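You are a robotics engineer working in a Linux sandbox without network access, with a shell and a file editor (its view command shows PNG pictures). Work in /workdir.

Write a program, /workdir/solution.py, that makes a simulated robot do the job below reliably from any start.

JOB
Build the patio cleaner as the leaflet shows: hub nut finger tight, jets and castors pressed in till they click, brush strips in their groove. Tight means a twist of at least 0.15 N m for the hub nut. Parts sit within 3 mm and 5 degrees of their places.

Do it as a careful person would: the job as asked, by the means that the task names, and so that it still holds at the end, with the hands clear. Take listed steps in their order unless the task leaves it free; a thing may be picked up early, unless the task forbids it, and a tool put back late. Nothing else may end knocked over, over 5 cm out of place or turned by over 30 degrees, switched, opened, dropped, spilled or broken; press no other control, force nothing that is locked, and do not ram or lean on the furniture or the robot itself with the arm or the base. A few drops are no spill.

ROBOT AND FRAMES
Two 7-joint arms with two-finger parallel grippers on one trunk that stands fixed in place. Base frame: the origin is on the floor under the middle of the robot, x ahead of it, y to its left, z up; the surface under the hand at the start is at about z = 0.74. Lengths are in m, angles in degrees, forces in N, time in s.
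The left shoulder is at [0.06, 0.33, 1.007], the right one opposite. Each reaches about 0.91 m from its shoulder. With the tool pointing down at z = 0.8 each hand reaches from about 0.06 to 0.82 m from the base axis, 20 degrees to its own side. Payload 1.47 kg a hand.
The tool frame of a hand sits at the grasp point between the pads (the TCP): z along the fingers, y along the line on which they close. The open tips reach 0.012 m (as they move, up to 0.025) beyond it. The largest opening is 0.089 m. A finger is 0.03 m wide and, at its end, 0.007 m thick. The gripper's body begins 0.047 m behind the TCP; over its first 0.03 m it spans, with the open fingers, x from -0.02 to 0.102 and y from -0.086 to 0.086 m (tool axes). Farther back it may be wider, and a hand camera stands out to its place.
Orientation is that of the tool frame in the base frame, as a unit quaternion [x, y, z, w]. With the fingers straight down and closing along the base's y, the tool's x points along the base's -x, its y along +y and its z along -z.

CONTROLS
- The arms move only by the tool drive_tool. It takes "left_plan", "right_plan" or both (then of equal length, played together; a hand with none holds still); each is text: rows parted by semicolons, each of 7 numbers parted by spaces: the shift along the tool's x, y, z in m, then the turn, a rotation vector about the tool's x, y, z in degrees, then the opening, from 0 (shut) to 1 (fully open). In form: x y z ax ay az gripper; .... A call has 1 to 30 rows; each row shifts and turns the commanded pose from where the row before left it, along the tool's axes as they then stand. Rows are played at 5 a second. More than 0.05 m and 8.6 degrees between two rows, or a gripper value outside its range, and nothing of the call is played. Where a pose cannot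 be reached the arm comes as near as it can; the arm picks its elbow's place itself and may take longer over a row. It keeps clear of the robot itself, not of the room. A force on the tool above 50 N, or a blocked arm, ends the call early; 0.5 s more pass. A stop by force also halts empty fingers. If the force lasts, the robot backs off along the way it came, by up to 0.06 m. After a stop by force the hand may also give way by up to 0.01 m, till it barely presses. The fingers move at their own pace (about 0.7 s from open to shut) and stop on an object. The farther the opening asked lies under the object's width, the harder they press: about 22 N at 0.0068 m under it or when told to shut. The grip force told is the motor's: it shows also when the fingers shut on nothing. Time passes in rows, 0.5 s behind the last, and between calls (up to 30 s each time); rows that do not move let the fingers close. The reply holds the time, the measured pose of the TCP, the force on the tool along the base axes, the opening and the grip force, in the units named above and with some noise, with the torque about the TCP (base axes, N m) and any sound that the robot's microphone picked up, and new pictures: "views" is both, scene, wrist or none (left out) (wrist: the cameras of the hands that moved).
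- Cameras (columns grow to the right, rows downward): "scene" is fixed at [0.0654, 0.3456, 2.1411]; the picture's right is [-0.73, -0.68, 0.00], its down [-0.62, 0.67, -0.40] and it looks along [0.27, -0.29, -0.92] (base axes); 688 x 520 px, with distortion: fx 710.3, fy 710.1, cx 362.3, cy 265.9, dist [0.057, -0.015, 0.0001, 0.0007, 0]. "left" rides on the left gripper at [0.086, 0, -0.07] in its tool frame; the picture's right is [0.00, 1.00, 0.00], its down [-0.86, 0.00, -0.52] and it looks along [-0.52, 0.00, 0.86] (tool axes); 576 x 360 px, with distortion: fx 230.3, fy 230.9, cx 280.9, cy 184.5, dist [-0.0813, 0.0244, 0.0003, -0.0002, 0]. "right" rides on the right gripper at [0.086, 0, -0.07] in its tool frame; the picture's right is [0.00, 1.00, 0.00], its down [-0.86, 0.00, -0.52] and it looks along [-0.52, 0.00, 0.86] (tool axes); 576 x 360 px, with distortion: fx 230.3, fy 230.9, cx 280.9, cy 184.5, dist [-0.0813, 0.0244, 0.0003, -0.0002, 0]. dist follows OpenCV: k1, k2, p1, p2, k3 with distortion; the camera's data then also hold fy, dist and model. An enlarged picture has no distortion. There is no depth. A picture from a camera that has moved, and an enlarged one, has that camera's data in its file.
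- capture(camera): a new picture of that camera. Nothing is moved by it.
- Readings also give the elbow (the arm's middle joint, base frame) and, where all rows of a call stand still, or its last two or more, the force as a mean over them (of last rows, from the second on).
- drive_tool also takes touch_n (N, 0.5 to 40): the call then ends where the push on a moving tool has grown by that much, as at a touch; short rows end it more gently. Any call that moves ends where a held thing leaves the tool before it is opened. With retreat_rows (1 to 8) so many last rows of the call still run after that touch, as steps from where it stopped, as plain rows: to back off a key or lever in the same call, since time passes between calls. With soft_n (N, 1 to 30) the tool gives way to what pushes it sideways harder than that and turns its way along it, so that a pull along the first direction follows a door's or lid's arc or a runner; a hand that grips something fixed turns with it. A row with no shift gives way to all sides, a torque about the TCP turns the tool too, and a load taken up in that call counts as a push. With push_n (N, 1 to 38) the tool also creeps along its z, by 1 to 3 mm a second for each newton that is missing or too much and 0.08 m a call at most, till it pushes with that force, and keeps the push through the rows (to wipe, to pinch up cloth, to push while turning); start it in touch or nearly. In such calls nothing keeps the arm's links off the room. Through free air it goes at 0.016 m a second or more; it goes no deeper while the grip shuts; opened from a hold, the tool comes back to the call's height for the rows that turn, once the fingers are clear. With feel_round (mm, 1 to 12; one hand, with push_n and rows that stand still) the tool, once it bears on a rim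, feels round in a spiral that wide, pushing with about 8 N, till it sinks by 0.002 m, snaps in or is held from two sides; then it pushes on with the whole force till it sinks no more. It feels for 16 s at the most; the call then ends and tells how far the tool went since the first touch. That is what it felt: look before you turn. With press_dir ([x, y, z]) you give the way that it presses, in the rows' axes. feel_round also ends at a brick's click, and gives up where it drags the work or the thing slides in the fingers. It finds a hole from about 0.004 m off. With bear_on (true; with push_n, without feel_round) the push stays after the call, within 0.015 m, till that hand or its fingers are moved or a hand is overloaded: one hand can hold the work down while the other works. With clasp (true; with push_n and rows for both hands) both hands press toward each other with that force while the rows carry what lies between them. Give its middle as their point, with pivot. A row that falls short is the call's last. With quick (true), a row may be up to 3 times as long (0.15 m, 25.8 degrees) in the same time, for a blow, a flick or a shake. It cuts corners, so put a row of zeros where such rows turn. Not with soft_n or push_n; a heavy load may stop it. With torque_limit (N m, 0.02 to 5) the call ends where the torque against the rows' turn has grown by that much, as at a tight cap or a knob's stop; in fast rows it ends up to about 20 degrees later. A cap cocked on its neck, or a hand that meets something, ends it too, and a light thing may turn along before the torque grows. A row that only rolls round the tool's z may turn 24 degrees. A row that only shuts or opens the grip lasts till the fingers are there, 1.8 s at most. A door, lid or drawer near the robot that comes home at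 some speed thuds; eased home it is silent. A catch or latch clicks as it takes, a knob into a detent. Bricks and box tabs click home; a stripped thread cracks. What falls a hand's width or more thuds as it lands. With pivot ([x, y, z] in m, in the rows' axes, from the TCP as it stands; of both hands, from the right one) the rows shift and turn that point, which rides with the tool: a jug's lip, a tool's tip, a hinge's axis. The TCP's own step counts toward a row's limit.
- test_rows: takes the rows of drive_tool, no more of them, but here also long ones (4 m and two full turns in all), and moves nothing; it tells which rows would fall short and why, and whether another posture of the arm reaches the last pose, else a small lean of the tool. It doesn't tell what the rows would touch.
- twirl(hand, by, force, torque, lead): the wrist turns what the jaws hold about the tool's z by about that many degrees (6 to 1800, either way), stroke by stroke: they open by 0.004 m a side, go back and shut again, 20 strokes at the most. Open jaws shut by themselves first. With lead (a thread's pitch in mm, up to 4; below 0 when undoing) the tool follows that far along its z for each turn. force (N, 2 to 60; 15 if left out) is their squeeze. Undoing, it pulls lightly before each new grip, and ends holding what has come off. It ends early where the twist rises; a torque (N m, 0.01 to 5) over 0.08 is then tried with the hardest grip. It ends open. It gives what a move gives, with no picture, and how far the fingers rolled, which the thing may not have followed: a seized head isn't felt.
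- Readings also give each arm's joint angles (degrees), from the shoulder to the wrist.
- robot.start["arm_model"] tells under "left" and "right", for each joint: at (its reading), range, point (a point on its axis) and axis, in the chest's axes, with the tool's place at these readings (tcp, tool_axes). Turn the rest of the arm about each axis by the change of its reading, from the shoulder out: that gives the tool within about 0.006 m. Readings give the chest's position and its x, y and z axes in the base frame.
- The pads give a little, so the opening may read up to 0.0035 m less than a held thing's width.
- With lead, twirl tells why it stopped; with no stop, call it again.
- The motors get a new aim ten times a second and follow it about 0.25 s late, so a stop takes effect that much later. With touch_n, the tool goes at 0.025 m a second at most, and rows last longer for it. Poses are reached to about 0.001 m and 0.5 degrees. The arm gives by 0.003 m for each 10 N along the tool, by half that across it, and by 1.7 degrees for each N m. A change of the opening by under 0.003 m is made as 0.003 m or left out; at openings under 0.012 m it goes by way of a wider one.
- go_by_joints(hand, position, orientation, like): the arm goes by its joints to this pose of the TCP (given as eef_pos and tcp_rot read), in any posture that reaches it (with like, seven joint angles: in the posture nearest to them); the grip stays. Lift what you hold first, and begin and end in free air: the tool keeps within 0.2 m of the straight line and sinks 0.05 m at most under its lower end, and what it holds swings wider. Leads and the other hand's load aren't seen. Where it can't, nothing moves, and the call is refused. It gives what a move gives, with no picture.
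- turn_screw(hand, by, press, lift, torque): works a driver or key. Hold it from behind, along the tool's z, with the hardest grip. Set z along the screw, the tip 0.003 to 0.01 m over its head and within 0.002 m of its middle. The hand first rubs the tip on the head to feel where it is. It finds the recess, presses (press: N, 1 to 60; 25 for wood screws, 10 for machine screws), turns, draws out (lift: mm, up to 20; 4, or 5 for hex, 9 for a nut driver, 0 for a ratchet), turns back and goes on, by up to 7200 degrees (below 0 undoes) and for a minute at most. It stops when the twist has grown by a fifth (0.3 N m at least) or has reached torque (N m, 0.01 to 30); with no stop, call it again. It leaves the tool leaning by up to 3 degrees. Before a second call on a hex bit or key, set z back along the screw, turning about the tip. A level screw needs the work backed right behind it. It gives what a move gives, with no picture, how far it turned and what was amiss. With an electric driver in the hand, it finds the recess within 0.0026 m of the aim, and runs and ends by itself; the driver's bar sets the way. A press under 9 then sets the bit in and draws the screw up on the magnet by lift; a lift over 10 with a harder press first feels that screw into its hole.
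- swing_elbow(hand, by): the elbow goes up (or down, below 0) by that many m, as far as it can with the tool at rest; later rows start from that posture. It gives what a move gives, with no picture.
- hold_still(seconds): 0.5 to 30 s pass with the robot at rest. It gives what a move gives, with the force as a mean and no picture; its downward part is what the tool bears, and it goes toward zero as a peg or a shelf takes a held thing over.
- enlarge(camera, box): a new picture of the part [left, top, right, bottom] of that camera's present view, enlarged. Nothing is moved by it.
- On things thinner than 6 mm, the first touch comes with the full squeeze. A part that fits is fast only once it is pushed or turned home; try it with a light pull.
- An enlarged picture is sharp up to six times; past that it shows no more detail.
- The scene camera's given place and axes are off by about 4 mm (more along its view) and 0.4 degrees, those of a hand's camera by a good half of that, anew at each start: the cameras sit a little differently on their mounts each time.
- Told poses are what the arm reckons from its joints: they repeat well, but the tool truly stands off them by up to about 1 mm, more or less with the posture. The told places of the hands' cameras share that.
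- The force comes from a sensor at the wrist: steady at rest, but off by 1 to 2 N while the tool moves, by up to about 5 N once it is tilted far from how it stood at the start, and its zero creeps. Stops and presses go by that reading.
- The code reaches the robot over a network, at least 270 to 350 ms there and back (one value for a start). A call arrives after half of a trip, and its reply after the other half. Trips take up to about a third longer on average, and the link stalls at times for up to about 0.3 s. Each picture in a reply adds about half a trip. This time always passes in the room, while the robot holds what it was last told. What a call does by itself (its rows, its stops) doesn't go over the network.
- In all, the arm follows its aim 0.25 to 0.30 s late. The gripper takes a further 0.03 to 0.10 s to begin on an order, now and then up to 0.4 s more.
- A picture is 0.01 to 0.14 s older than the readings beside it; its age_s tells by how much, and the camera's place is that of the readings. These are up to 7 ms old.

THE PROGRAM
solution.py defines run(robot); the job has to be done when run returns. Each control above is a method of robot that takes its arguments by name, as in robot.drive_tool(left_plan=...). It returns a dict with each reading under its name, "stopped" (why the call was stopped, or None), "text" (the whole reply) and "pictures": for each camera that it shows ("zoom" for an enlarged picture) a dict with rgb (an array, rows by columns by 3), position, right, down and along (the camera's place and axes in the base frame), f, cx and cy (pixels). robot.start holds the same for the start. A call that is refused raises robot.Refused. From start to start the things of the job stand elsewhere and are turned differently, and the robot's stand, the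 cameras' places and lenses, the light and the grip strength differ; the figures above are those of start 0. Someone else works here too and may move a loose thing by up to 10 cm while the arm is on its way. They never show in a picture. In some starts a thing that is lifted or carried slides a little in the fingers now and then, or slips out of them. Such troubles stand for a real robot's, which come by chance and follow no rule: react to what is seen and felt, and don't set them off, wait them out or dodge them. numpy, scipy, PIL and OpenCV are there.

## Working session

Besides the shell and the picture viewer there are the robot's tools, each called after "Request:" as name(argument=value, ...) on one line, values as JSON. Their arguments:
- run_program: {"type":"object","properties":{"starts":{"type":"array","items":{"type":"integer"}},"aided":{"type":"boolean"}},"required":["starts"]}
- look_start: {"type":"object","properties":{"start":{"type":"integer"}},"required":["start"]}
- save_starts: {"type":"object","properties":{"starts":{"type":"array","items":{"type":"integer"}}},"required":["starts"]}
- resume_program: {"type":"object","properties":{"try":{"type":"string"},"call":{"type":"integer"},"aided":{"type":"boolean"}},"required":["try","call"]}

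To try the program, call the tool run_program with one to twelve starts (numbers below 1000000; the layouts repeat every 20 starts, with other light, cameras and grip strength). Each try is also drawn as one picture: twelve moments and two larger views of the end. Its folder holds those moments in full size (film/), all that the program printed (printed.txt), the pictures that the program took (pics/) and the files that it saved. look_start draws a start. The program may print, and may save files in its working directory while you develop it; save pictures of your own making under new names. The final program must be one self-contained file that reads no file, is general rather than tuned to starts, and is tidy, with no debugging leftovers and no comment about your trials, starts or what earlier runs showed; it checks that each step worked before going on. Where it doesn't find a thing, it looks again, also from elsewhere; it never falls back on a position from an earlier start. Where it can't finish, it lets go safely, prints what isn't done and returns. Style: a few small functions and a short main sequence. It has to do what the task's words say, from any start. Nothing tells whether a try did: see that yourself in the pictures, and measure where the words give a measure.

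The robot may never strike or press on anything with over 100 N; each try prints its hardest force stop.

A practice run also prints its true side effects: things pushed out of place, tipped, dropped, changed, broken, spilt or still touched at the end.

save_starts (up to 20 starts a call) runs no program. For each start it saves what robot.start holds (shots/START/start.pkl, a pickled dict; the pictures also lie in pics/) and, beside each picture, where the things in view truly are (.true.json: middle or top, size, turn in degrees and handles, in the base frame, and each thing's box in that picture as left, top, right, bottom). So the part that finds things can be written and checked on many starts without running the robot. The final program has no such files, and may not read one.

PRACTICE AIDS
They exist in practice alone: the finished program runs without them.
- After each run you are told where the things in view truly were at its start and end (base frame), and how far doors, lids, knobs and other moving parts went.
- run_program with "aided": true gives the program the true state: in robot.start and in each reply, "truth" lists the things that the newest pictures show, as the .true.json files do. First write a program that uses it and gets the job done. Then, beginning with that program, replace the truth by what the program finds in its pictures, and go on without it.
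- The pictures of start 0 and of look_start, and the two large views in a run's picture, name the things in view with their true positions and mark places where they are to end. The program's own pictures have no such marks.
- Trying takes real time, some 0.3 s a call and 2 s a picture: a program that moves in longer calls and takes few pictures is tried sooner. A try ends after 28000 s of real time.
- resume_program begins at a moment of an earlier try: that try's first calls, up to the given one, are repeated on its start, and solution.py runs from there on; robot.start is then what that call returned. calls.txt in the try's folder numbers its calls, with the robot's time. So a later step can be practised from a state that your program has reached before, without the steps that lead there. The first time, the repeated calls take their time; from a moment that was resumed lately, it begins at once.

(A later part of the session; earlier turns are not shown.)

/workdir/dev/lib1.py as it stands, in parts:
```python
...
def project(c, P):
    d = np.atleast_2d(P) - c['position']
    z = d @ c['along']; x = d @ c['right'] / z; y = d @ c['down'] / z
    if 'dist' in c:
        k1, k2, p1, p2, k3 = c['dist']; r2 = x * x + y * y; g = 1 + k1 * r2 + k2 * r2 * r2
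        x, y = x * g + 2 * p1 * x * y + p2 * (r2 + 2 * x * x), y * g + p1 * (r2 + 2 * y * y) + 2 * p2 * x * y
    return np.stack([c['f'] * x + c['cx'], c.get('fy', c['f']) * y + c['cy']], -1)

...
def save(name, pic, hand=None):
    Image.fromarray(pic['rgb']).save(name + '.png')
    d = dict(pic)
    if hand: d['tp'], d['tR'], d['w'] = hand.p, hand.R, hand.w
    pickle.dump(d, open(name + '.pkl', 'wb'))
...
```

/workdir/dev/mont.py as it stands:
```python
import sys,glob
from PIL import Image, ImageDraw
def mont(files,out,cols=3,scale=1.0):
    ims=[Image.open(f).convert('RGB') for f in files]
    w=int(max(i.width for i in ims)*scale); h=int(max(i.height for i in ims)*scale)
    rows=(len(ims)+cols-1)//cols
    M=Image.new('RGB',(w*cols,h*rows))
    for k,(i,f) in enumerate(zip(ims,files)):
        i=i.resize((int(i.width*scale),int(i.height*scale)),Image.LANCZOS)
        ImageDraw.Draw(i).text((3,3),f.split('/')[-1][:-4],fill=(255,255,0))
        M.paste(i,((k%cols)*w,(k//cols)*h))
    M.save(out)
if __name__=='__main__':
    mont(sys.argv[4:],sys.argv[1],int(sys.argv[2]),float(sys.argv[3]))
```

View /workdir/pics/a.png

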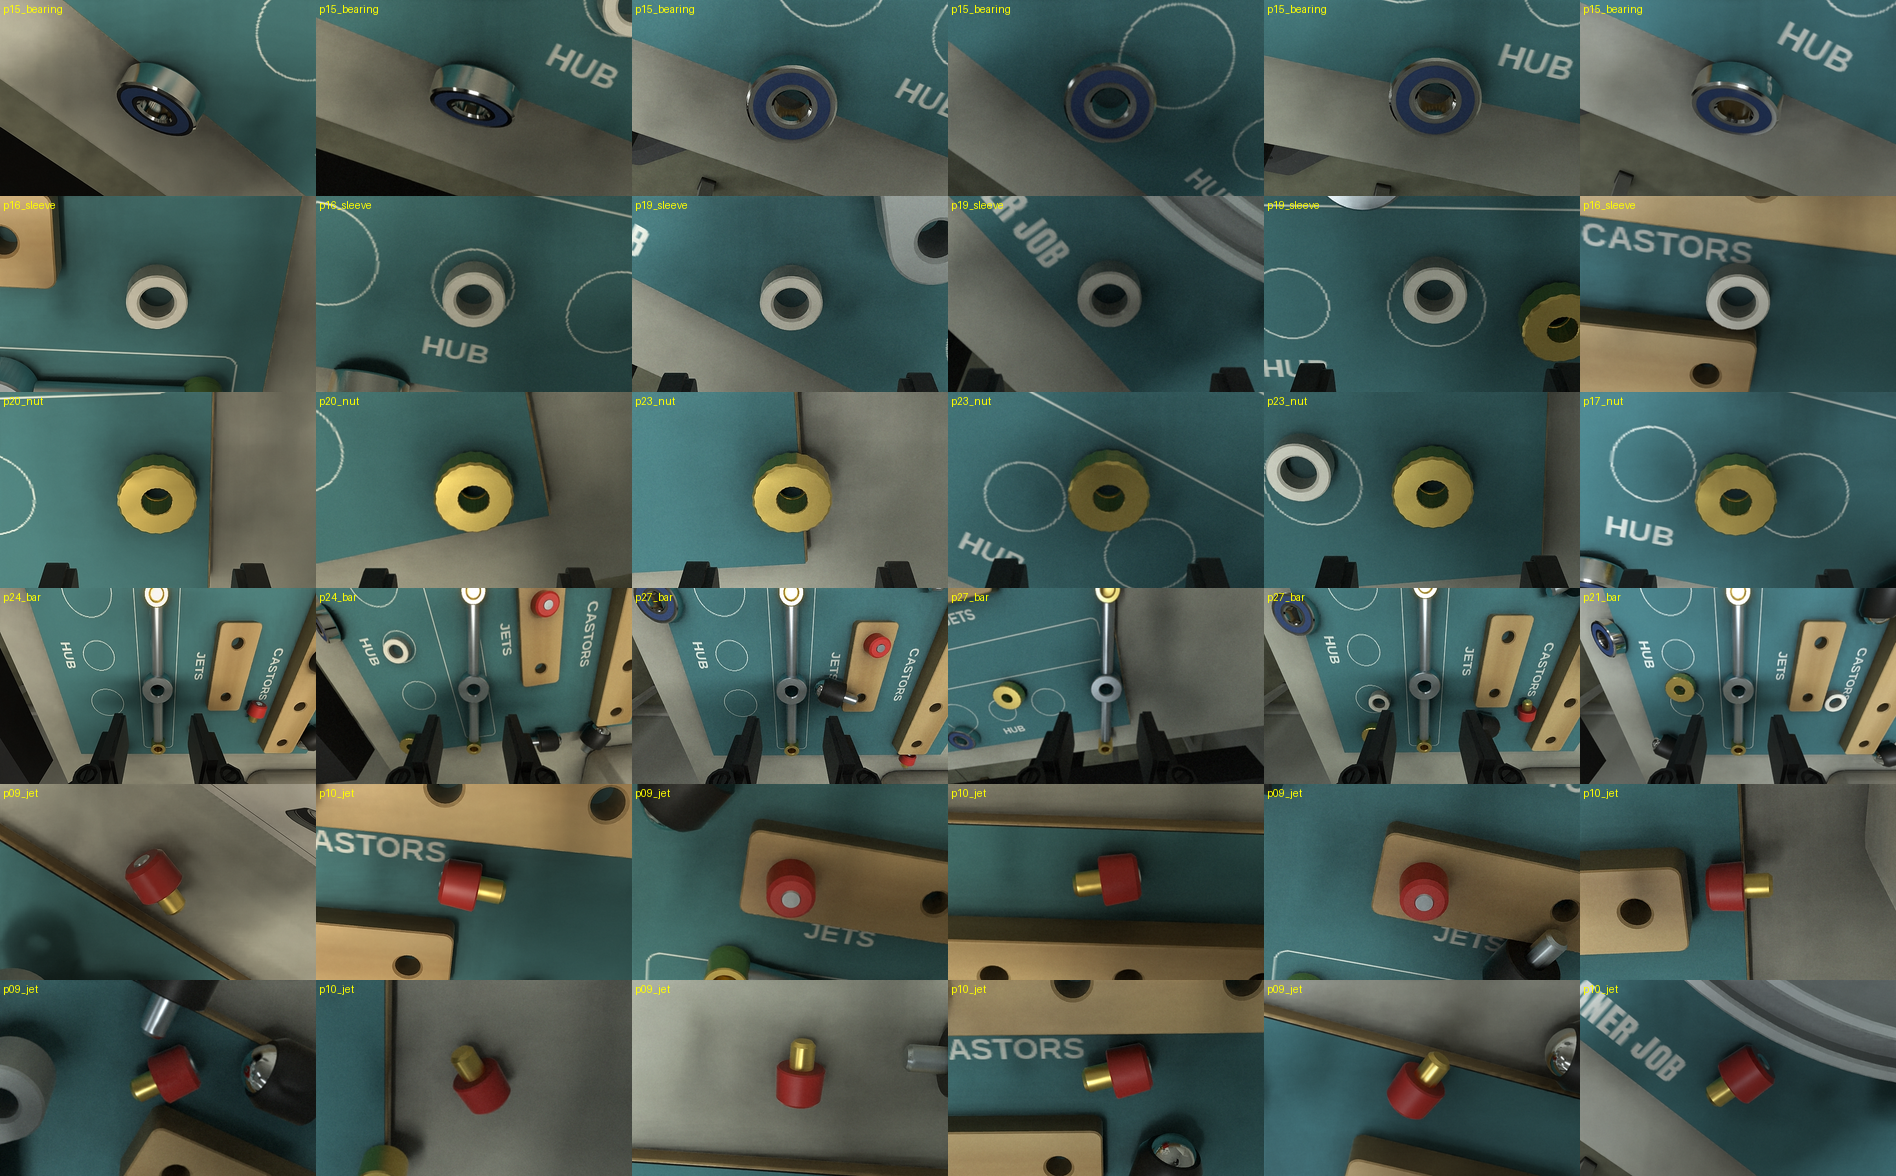

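```bash
cd /workdir; mkdir -p src; cat > src/a_base.py <<'E'
"""Builds the patio cleaner: hub stack, jets, castors and brush strips.

Lengths are in mm, angles in degrees, forces in N. A pose is a 4 x 4 matrix in the base frame.
"""
import itertools

import cv2
import numpy as np
from scipy import ndimage
from scipy.optimize import least_squares
from scipy.spatial.transform import Rotation

TABLE, BOARD = 740.0, 750.0
UP = np.array([0.0, 0.0, 1.0])


# ---------------------------------------------------------------- geometry

def frame(axes=np.eye(3), origin=(0, 0, 0)):
    pose = np.eye(4)
    pose[:3, :3], pose[:3, 3] = axes, origin
    return pose


def shift(x, y, z):
    return frame(origin=(x, y, z))


def turn(axis, angle):
    return frame(Rotation.from_euler(axis, angle, degrees=True).as_matrix())


def nudge(step):
    """The pose of a shift and a rotation vector."""
    return frame(Rotation.from_rotvec(step[3:], degrees=True).as_matrix(), step[:3])


def difference(a, b):
    """The shift and rotation vector, in the base's axes, that lead from pose a to pose b."""
    return np.r_[b[:3, 3] - a[:3, 3], Rotation.from_matrix(b[:3, :3] @ a[:3, :3].T).as_rotvec(degrees=True)]


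def apply(pose, points):
    return np.asarray(points) @ pose[:3, :3].T + pose[:3, 3]


def inverse(pose):
    return frame(pose[:3, :3].T, -pose[:3, 3] @ pose[:3, :3])


def length(vectors):
    return np.linalg.norm(vectors, axis=-1)


def unit(vectors):
    return vectors / (length(vectors)[..., None] + 1e-12)


def azimuth(vector):
    return np.degrees(np.arctan2(vector[1], vector[0]))


def angle_between(a, b):
    return np.degrees(np.arccos(np.clip(unit(a) @ unit(b), -1, 1)))


def wrap(angle):
    return (angle + 180) % 360 - 180


def spread(low, high, pitch):
    """The middles of equal steps, each at most a pitch long, between two values or points."""
    count = max(1, int(np.ceil(np.linalg.norm(np.subtract(high, low)) / pitch)))
    return np.linspace(low, high, 2 * count + 1)[1::2]

E
cat > src/b_shapes.py <<'E'

# ---------------------------------------------------------------- shapes of the parts

class Piece:
    """A turned body: an outline of (radius, height) round a bore, over an arc about the y axis."""

    def __init__(self, colour, bore, outline, place=np.eye(4), arc=360):
        self.colour, self.bore, self.place, self.arc = colour, bore, place, np.radians(arc)
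        self.outline = np.array(outline, float)
        self.section = np.array([(bore, outline[0][1]), *outline, (bore, outline[-1][1])], float)

    def circle(self, radius, height, pitch):
        angles = spread(-self.arc / 2 * radius, self.arc / 2 * radius, pitch) / max(radius, 1e-6)
        out = np.c_[np.sin(angles), np.cos(angles), 0 * angles]
        return radius * out + height * UP, np.cross(UP, out)

    def line(self, a, b, angle, pitch):
        ends = [[r * np.sin(angle), r * np.cos(angle), z] for r, z in (a, b)]
        points = spread(*ends, pitch)
        return points, np.tile(unit(np.subtract(*ends)), (len(points), 1))

    def edges(self, eye, pitch):
        """Points on the creases and on the limbs as seen from the eye, and their directions."""
        eye = apply(inverse(self.place), eye)
        curves = [self.circle(r, z, pitch) for r, z in np.unique(self.section, axis=0) if r > 0]
        for a, b in zip(self.outline, self.outline[1:]):
            cosine = (a[0] + (b[0] - a[0]) / (b[1] - a[1]) * (eye[2] - a[1])) / (length(eye[:2]) + 1e-9)
            if abs(cosine) < 1 and self.arc > 6:
                curves += [self.line(a, b, np.arctan2(*eye[:2]) + s * np.arccos(cosine), pitch) for s in (1, -1)]
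        if self.arc < 6:
            curves += [self.line(a, b, s * self.arc / 2, pitch) for s in (1, -1)
                       for a, b in zip(self.section, np.roll(self.section, 1, 0)) if length(a - b)]
        points, directions = map(np.vstack, zip(*curves))
        return apply(self.place, points), directions @ self.place[:3, :3].T

    def skin(self, pitch):
        sides = [spread(a, b, pitch) for a, b in zip(self.section, np.roll(self.section, 1, 0)) if a[0] or b[0]]
        return apply(self.place, np.vstack([self.circle(r, z, pitch)[0] for r, z in np.vstack(sides)]))

    def holds(self, points, margin=0.1):
        x, y, z = np.moveaxis(apply(inverse(self.place), points), -1, 0)
        radii, heights = self.outline.T
        radius = np.hypot(x, y)
        return ((z > heights[0] + margin) & (z < heights[-1] - margin) & (radius > self.bore + margin)
                & (radius < np.interp(z, heights, radii) - margin) & (np.abs(np.arctan2(x, y)) <= self.arc / 2))


class Shape:
    """A rigid thing made of pieces."""

    def __init__(self, pitch, *pieces):
        self.pitch, self.pieces = pitch, pieces
        self.skins = [piece.skin(2 * pitch) for piece in pieces]
        self.cloud = np.vstack([piece.skin(2) for piece in pieces])

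    def seen(self, points, eye):
        rays = points[:, None] + unit(eye - points)[:, None] * np.geomspace(0.4, 36, 14)[:, None]
        return ~np.any([piece.holds(rays).any(1) for piece in self.pieces], 0)

    def edges(self, eye):
        points, directions = map(np.vstack, zip(*[piece.edges(eye, self.pitch) for piece in self.pieces]))
        seen = self.seen(points, eye)
        return points[seen], directions[seen]


def face(bore, radius, height, place=np.eye(4), arc=360):
    return Piece(None, bore, [(radius, height)], place, arc)


LUGS = [turn('z', angle) @ shift(136, 0, 0) for angle in (45, -45, 135, -135)]
DECK = Shape(4, face(103.3, 106.8, 41.5), face(115.2, 118.9, 41.5),
             *[face(6, 12, 41.5, lug @ turn('z', -90), 180) for lug in LUGS],
             *[face(0, 6, 41.5, lug @ turn('z', 90), 180) for lug in LUGS])
SHAPES = {
    'bearing': Shape(1.5, Piece(None, 14.3, [(16, 0), (16, 10)]), Piece('blue', 9, [(14.3, 0), (14.3, 10)]),
                     Piece(None, 6.1, [(9, 0), (9, 10)])),
    'sleeve': Shape(1.2, Piece('white', 6.2, [(10.8, 0), (10.8, 10)])),
    'bar': Shape(1.5, Piece(None, 6.2, [(14.2, 0), (14.2, 16)]),
                 Piece(None, 0, [(5.5, -76), (5.5, 76)], shift(0, 0, 8) @ turn('y', 90)),
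                 *[Piece('brass', 5, [(8.5, 0), (8.5, 16)], shift(x, 0, 0)) for x in (-83.5, 83.5)]),
    'nut': Shape(1.5, Piece('brass', 5, [(13.7, 0), (13.7, 13)])),
    'jet': Shape(1.0, Piece('red', 0, [(9, 0), (9, 11), (7.5, 13)]), Piece('brass', 0, [(3.7, -10), (4.5, -9), (4.5, 0)])),
    'castor': Shape(1.5, Piece('black', 0, [(13, 0), (13, 18), (10.5, 22)]), Piece(None, 0, [(4, -15), (5, -14), (5, 0)])),
    'strip': Shape(3, Piece('yellow', 107.2, [(114.8, 0), (114.8, 10)], shift(0, -111, 0), 78.5),
                   Piece('black', 107.2, [(114.8, 10), (114.8, 31)], shift(0, -111, 0), 78.5)),
}

E
cat > src/c_sight.py <<'E'

# ---------------------------------------------------------------- seeing

MOUNT = frame(origin=(85.7, 0, -69.9)) @ turn('y', -31.15) @ turn('z', 90)


class Picture:
    """An enlarged picture of a hand's camera, with the poses of that camera and of the tool."""

    def __init__(self, data, mount=MOUNT):
        axes = Rotation.from_matrix(np.array([data['right'], data['down'], data['along']]).T).as_matrix()
        self.tool = frame(axes, 1000 * np.array(data['position'])) @ inverse(MOUNT)
        self.camera = self.tool @ mount
        self.focal, self.centre = data['f'], np.array([data['cx'], data['cy']])
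        self.log = np.log(cv2.GaussianBlur(data['rgb'].astype(np.float32), (0, 0), 1.0) + 12)
        self.slope = [cv2.Sobel(self.log, -1, dx, 1 - dx) / 8 for dx in (1, 0)]

    def project(self, points, camera=None):
        local = apply(inverse(self.camera if camera is None else camera), points)
        return self.focal * local[..., :2] / local[..., 2:] + self.centre

    def onto(self, pixels, height):
        """Where the rays through these pixels reach a height."""
        flat = (np.asarray(pixels) - self.centre) / self.focal
        rays = flat @ self.camera[:3, :2].T + self.camera[:3, 2]
        return self.camera[:3, 3] + rays * (height - self.camera[2, 3]) / rays[..., 2:]

    def shows(self, pixels, border=2):
        return np.all((pixels > border) & (pixels < np.array(self.log.shape[1::-1]) - border), -1)

    def contrast(self, pixels, normals):
        """How clear an edge (0 to 1) runs across the normals at these pixels (rows of pixels for each normal)."""
        across, down = (cv2.remap(slope, pixels.astype(np.float32), None, cv2.INTER_LINEAR) for slope in self.slope)
        nx, ny = normals[:, 0, None, None], normals[:, 1, None, None]
        strength = np.maximum(length(across * nx + down * ny) - 0.7 * length(across * ny - down * nx), 0)
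        return strength / (strength + 0.04)


def match_edges(picture, shape, pose, reach):
    """Pairs the shape's edges with the picture's; gives equations for the pose and how clear each pair is."""
    points, directions = shape.edges(apply(inverse(pose), picture.camera[:3, 3]))
    points, directions = apply(pose, points), directions @ pose[:3, :3].T
    pixels = picture.project(points)
    inside = picture.shows(pixels)
    if inside.sum() < 10:
        return np.zeros((1, 6)), np.zeros(1), np.zeros(1)
    points, directions, pixels = points[inside], directions[inside], pixels[inside]
    across = unit(np.cross(directions, points - picture.camera[:3, 3]))
    step = picture.project(points + 0.1 * across) - pixels
    along = unit(picture.project(points + 0.1 * directions) - pixels)
    normals = along[:, ::-1] * [1, -1]
    scale = 10 * (step * normals).sum(1)
    width = 1 + reach * np.median(np.abs(scale))
    offsets = np.arange(-2 * width, 2 * width, 0.33)
    clear = picture.contrast(pixels[:, None] + normals[:, None] * offsets[:, None], normals)
    clear *= (clear == ndimage.maximum_filter1d(clear, 5, 1)) * np.exp(-0.5 * (offsets / width) ** 2)
    slopes = np.c_[across, np.radians(np.cross(points - pose[:3, 3], across))]
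    return slopes, offsets[clear.argmax(1)] / scale, clear.max(1)


def fit(pictures, shape, start, doubt=(5, 15), reaches=(2.5, 2.5, 1.5, 1.5, 0.8, 0.4, 0.2)):
    """Moves a pose till the shape's edges lie on those in the pictures; doubt is the start's (mm, degrees)."""
    pose, stiffness = start, 1 / np.repeat(doubt, 6 // len(doubt)) ** 2
    for reach in reaches:
        slopes, gaps, clear = map(np.concatenate, zip(*[match_edges(p, shape, pose, reach) for p in pictures]))
        noise, step = 0.15 + 0.3 * reach, np.zeros(6)
        for tolerance in (4 * noise, 2 * noise, noise, noise):
            weights = clear / (1 + ((gaps - slopes @ step) / tolerance) ** 2) * 60 * len(pictures) / len(gaps) / noise ** 2
            step = np.linalg.solve(slopes.T * weights @ slopes + np.diag(stiffness),
                                   slopes.T @ (weights * gaps) - stiffness * difference(start, pose))
        pose = frame(nudge(step)[:3, :3] @ pose[:3, :3], pose[:3, 3] + step[:3])
    return pose, clear.mean()

E
cat > dev/vt.py <<'E'
"""dev helpers for offline vision tests"""
import pickle, glob, sys, time, os
import numpy as np, cv2
from PIL import Image
np.set_printoptions(precision=2, suppress=True, linewidth=200)
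for f in sorted(glob.glob('/workdir/src/[a-c]_*.py')): exec(compile(open(f).read(), f, 'exec'))
def load(f): return pickle.load(open(f, 'rb'))
def pic(f, mount=MOUNT):
    d = load(f); p = Picture(d, mount); p.rgb = d['rgb']; p.truth = d.get('truth') or []; p.name = f; return p
def overlay(p, items, k=2, crop=None, text=None, gain=1.3):
    im = cv2.resize(np.clip(p.rgb * gain, 0, 255).astype(np.uint8), None, fx=k, fy=k, interpolation=cv2.INTER_CUBIC); allp = []
    for shape, pose in items:
        P, _ = shape.edges(apply(inverse(pose), p.camera[:3, 3])); uv = (p.project(apply(pose, P)) + .5) * k - .5; allp.append(uv)
        for u, v in uv:
            if abs(u) < 1e4 and abs(v) < 1e4: cv2.circle(im, (int(u * 16), int(v * 16)), 12, (255, 0, 255), -1, cv2.LINE_AA, 4)
    if crop:
        uv = np.vstack(allp); c = ((uv.min(0) + uv.max(0)) / 2); 
        im = cv2.getRectSubPix(im, crop, (float(round(c[0])), float(round(c[1]))))
    if text: cv2.putText(im, text, (3, 14), 0, 0.45, (255, 255, 0), 1, cv2.LINE_AA)
    return im
def sheet(ims, cols, out='/workdir/pics/a.png'):
    h = max(i.shape[0] for i in ims); w = max(i.shape[1] for i in ims)
    M = np.zeros((h * ((len(ims) + cols - 1) // cols), w * cols, 3), np.uint8)
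    for k, i in enumerate(ims): M[k // cols * h:k // cols * h + i.shape[0], k % cols * w:k % cols * w + i.shape[1]] = i
    Image.fromarray(M).save(out)
def tr(p, name, near=None):
    c = [t for t in p.truth if name in t['name']]
    if not c: return None
    if near is None: return min(c, key=lambda t: length(p.project(np.array(t['centre']) * 1000) - [288, 179]))
    return min(c, key=lambda t: length(np.array(t['centre']) * 1000 - near))
E
cat > dev/t1.py <<'E'
exec(open('/workdir/dev/vt.py').read())
ims=[]; out={}
def calibrate(pictures, poses, deck):
    marks = DECK.cloud[::len(DECK.cloud) // 12]
    doubt = np.array([3, 3, 3, 0.4, 0.4, 0.4, 50, 50, 0.3, 0.05, 0.05, 20])
    def misses(x):
        return np.r_[np.ravel([p.project(apply(deck @ nudge(x[6:]), marks), p.tool @ MOUNT @ nudge(x[:6])) - p.project(apply(pose, marks)) for p, pose in zip(pictures, poses)]) / 2, x / doubt]
    r = least_squares(misses, np.zeros(12)); 
    return r.x, np.sqrt(np.mean(r.fun[:-12]**2))*2
for s in range(10):
  for side in ('right','left'):
    ps=[pic(f) for f in sorted(glob.glob(f'/workdir/runs/007_start{s}/p*cal_{side}.pkl'))]
    t=tr(ps[0],'deck'); D=shift(t['centre'][0]*1000,t['centre'][1]*1000,750)
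    t0=time.time(); fits=[fit([p],DECK,D,(4,0.7),(4,4,2,2,1,.5,.3)) for p in ps]
    x,res=calibrate(ps,[f[0] for f in fits],D); out[s,side]=MOUNT@nudge(x[:6])
    print(s,side,np.array([f[1] for f in fits]),x,'%.2f px'%res,'%.2fs'%(time.time()-t0))
    if s<2 and side=='right': ims+=[overlay(p,[(DECK,f[0])],1.5) for p,f in zip(ps[:2],fits)]
pickle.dump(out,open('/workdir/dev/mounts.pkl','wb'))
sheet(ims,2)
E
python3 dev/t1.py
```

```text
0 right [0.68 0.73 0.68] [-0.26  0.34  2.54 -0.01  0.1   0.03 -0.59  0.41  0.02  0.    0.   -0.11] 0.13 px 0.30s
0 left [0.66 0.72 0.68] [-0.23 -1.57 -3.68  0.04 -0.01 -0.01 -0.45  0.67  0.06 -0.    0.    0.13] 0.73 px 0.30s
1 right [0.71 0.74 0.69] [ 0.92 -0.26 -4.36  0.01 -0.03 -0.03 -0.37  0.05 -0.08  0.    0.   -0.  ] 0.41 px 0.28s
1 left [0.53 0.56 0.55] [-2.07 -2.76  0.79 -0.05  0.23  0.01  0.73  0.08 -0.1   0.    0.   -0.01] 0.69 px 0.29s
2 right [0.67 0.73 0.66] [ 0.46  0.98 -2.33 -0.08  0.1   0.   -0.23 -0.66 -0.05  0.    0.   -0.16] 0.22 px 0.29s
2 left [0.67 0.73 0.69] [ 1.54 -0.04  0.52  0.01  0.07 -0.    0.02  0.4   0.03 -0.    0.    0.42] 0.16 px 0.29s
3 right [0.71 0.75 0.7 ] [-0.23 -0.27 -2.02 -0.03  0.06  0.03 -0.61  0.41 -0.07  0.    0.   -0.28] 0.32 px 0.34s
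3 left [0.64 0.47 0.65] [-1.09  1.41 -1.51 -0.01  0.1  -0.11 -0.78  0.6   0.18 -0.   -0.01  0.24] 0.84 px 0.31s
4 right [0.65 0.7  0.63] [ 1.48 -0.39  0.15 -0.22 -0.17 -0.07 -0.24 -0.48 -0.11  0.    0.    0.22] 0.87 px 0.29s
4 left [0.6  0.57 0.59] [ 1.58 -0.11  0.19  0.08 -0.39 -0.22 -0.05  0.05 -0.05  0.    0.    0.2 ] 0.52 px 0.31s
5 right [0.46 0.58 0.48] [-1.37  1.94 -0.27  0.08  0.12 -0.01 -0.45  0.21 -0.05  0.    0.   -0.04] 0.78 px 0.30s
5 left [0.63 0.71 0.65] [ 0.69  1.64 -2.32 -0.13  0.01  0.02  0.37  0.36 -0.01 -0.    0.    0.42] 0.12 px 0.29s
6 right [0.68 0.73 0.66] [-0.07 -0.37 -0.79  0.03  0.11  0.05  0.9   0.15 -0.1  -0.    0.01 -0.17] 0.76 px 0.29s
6 left [0.66 0.73 0.68] [-0.18  2.87 -2.71 -0.15  0.01 -0.02  0.58  0.63  0.04 -0.    0.    0.31] 0.31 px 0.39s
7 right [0.68 0.73 0.67] [ 0.12  1.58  1.21 -0.09  0.1   0.03 -0.02 -0.6  -0.01 -0.    0.    0.4 ] 0.12 px 0.29s
7 left [0.66 0.73 0.58] [ 1.15  0.02 -0.58 -0.12  0.17  0.05 -0.35 -1.03  0.    0.   -0.    0.27] 0.41 px 0.34s
8 right [0.69 0.57 0.69] [ 0.46  2.21  0.55  0.08 -0.09 -0.21 -0.4  -0.3  -0.27  0.01  0.01  0.31] 1.17 px 0.34s
8 left [0.67 0.57 0.69] [-0.97  2.16  0.61  0.25  0.06 -0.04 -0.15  0.15 -0.36  0.01  0.01  0.03] 1.44 px 0.32s
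9 right [0.56 0.58 0.55] [-0.2   2.62  0.35  0.17  0.12 -0.02 -0.45 -0.82 -0.13  0.01  0.    0.06] 0.79 px 0.33s
9 left [0.64 0.7  0.66] [ 1.25 -1.35 -0.62 -0.21 -0.21 -0.02 -0.06 -0.44  0.07 -0.    0.   -0.08] 0.74 px 0.33s
```

View /workdir/pics/a.png

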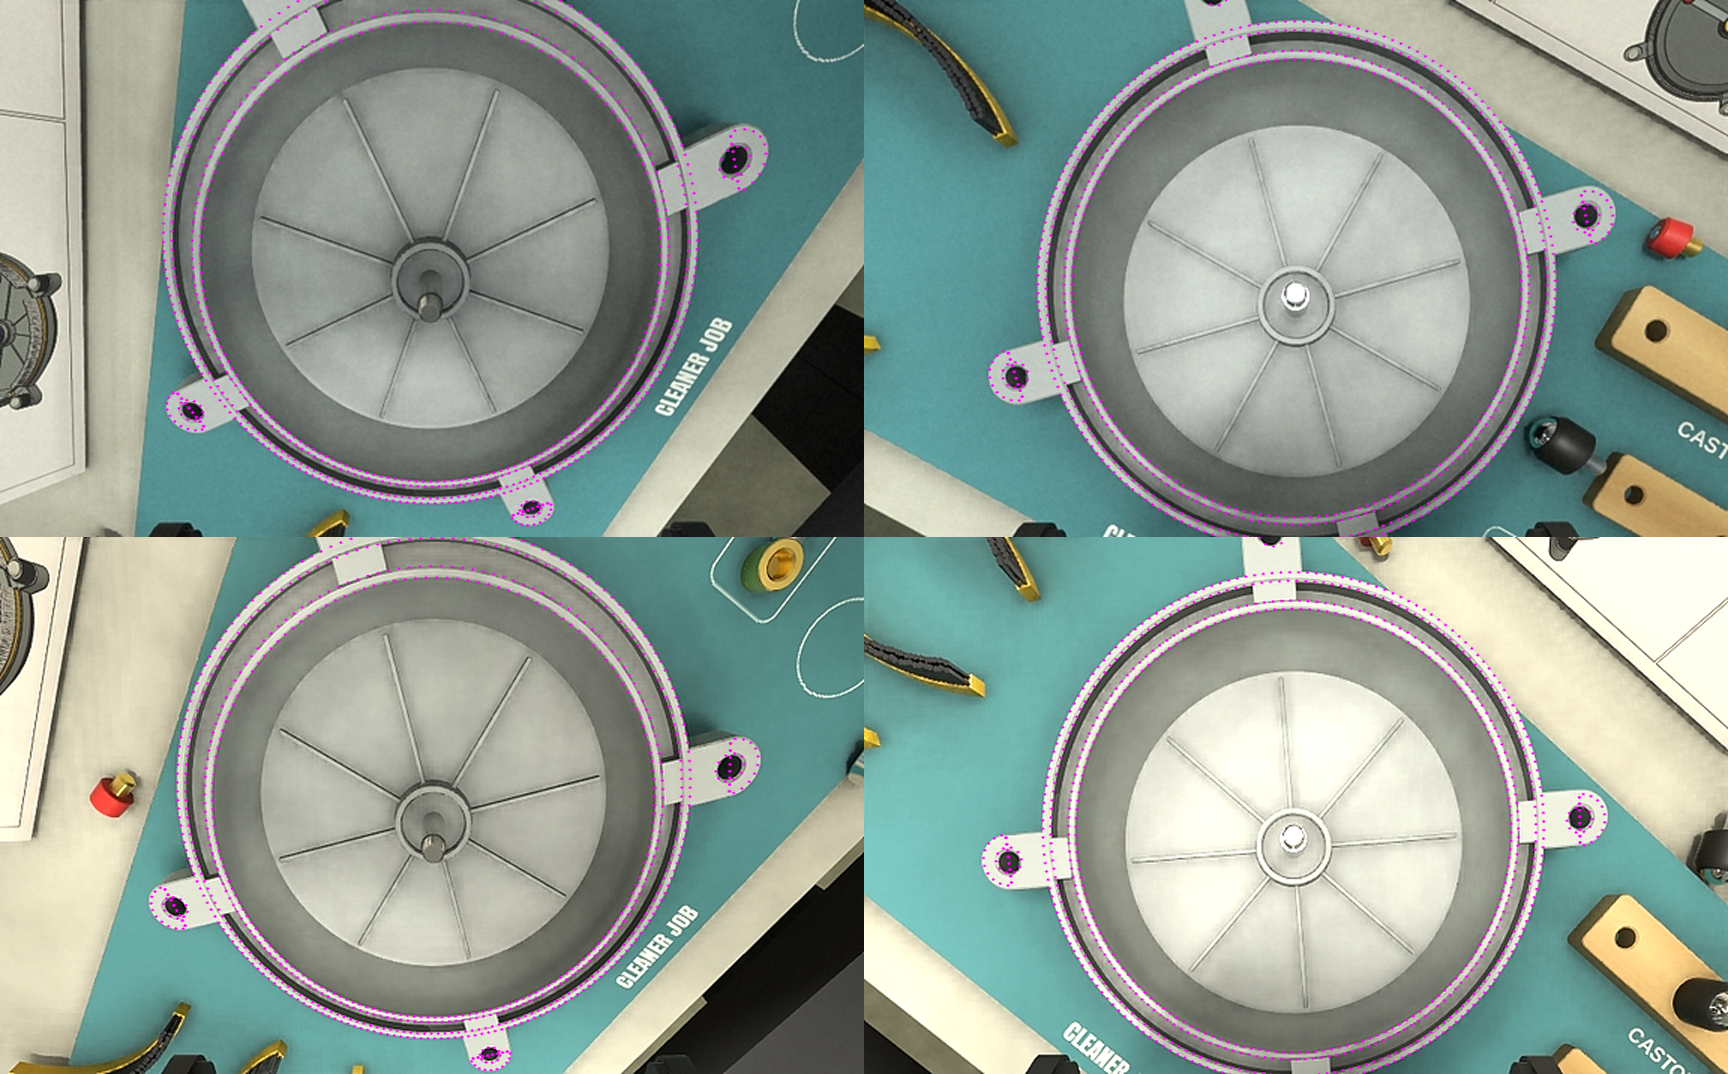

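```bash
cd /workdir; cat > dev/t2.py <<'E'
exec(open('/workdir/dev/vt.py').read())
M=pickle.load(open('/workdir/dev/mounts.pkl','rb'))
data=[]
for s,side in ((0,'right'),(2,'left'),(7,'right'),(5,'left'),(2,'right'),(6,'left')):
    for f in sorted(glob.glob(f'/workdir/runs/007_start{s}/p*cal_{side}.pkl')):
        p=pic(f,M[s,side]); t=tr(p,'deck') or t; D=shift(t['centre'][0]*1000,t['centre'][1]*1000,750)
        data.append((p,fit([p],DECK,D,(1,0.2),(1,1,.5,.3))[0]))
def score(r,z,c=(0,0)):
    a=np.radians(np.arange(0,360,4.)); e=np.c_[np.cos(a),np.sin(a),0*a]; out=[]
    for p,D in data:
        P=apply(D,r*e+[*c,z]); uv=p.project(P); t=unit(p.project(P+0.1*np.cross(UP,e))-uv); n=t[:,::-1]*[1,-1]
        ok=p.shows(uv)
        if ok.sum()>5: out.append(p.contrast(uv[ok][:,None],n[ok]).mean())
    return np.mean(out)
for rs,zs,c in ((np.arange(78,96,.3),np.arange(0,12,.5),(0,0)),(np.arange(14,23,.2),np.arange(4,18,.5),(0,0)),(np.arange(101,121,.2),np.arange(39,44,.5),(0,0)),(np.arange(3,7,.2),np.arange(52,62,.5),(0,0)),(np.arange(4,14,.2),np.arange(38,45,.5),(136/2**.5,-136/2**.5))):
    S=np.array([[score(r,z,c) for z in zs] for r in rs]); pk=np.argwhere((S==ndimage.maximum_filter(S,5))&(S>0.6*S.max()))
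    print([(round(rs[i],1),zs[j],round(S[i,j],2)) for i,j in pk])
E
python3 dev/t2.py | sed 's/np.float[0-9]*//g'; ls runs/003_start7 runs/004_start2 runs/005_start7 runs/006_start1 | grep png | tr '\n' ' '
```

```text
[((90.9), (5.5), (0.8))]
[((15.0), (12.5), (0.51)), ((16.2), (7.0), (0.58)), ((17.2), (13.5), (0.77)), ((18.8), (6.0), (0.72)), ((19.6), (14.0), (0.71)), ((21.0), (4.0), (0.57)), ((21.2), (7.5), (0.53))]
[((103.6), (41.0), (0.88)), ((105.8), (43.0), (0.78)), ((113.0), (39.0), (0.71)), ((115.2), (41.0), (0.86)), ((119.2), (41.0), (0.73))]
[((4.0), (59.5), (0.59)), ((5.2), (55.0), (0.52)), ((6.2), (61.5), (0.36)), ((6.8), (52.0), (0.52))]
[((4.8), (41.0), (0.93))]
a_fing26.png a_gripL.png a_gripL90.png a_gripL90c.png a_gripLc.png b_deck.png b_lug.png b_spindle.png c_barend.png c_bearing.png c_castor.png c_hub.png c_jet.png c_nut.png c_racks.png c_sleeve.png c_strip.png c_strip2.png film.png brgA_5.png brgB_5.png film.png grooveA_3.png grooveB_3.png grooveC_3.png grooveD_3.png jetA_6.png jetB_6.png lug-45_4.png lug135_4.png lug45_4.png side_2.png sp-80_4.png sp100_4.png sp10_4.png sp150_4.png spt_4.png spu_4.png film.png p01_bearing_held.png p02_bearing_above.png p03_bearing_down.png p04_bearing_left.png p05_sleeve_held.png p06_sleeve_above.png p07_sleeve_down.png p08_sleeve_left.png p09_bar_held.png p10_bar_above.png p11_bar_down.png p12_bar_left.png p13_nut_held.png p14_nut_above.png p15_nut_down.png p16_nut_tw.png p17_nut_tw.png p18_nut_tw.png film.png p01_castor_rack.png p02_held.png p03_above.png p04_step.png p05_sc.png p06_step.png p07_sc.png p08_step.png p09_sc.png p10_left.png p11_strip.png p12_strip_held.png p13_strip_above.png p14_strip_in.png p15_strip_left.png 
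```

```bash
cd /workdir; python3 dev/mont.py pics/a.png 3 1.1 runs/003_start7/{c_barend,c_hub,c_strip,c_strip2,b_lug,a_gripL,a_gripL90,a_gripLc}.png runs/005_start7/p18_nut_tw.png runs/004_start2/{side_2,grooveA_3,spt_4}.png
```

```text
(no output)
```

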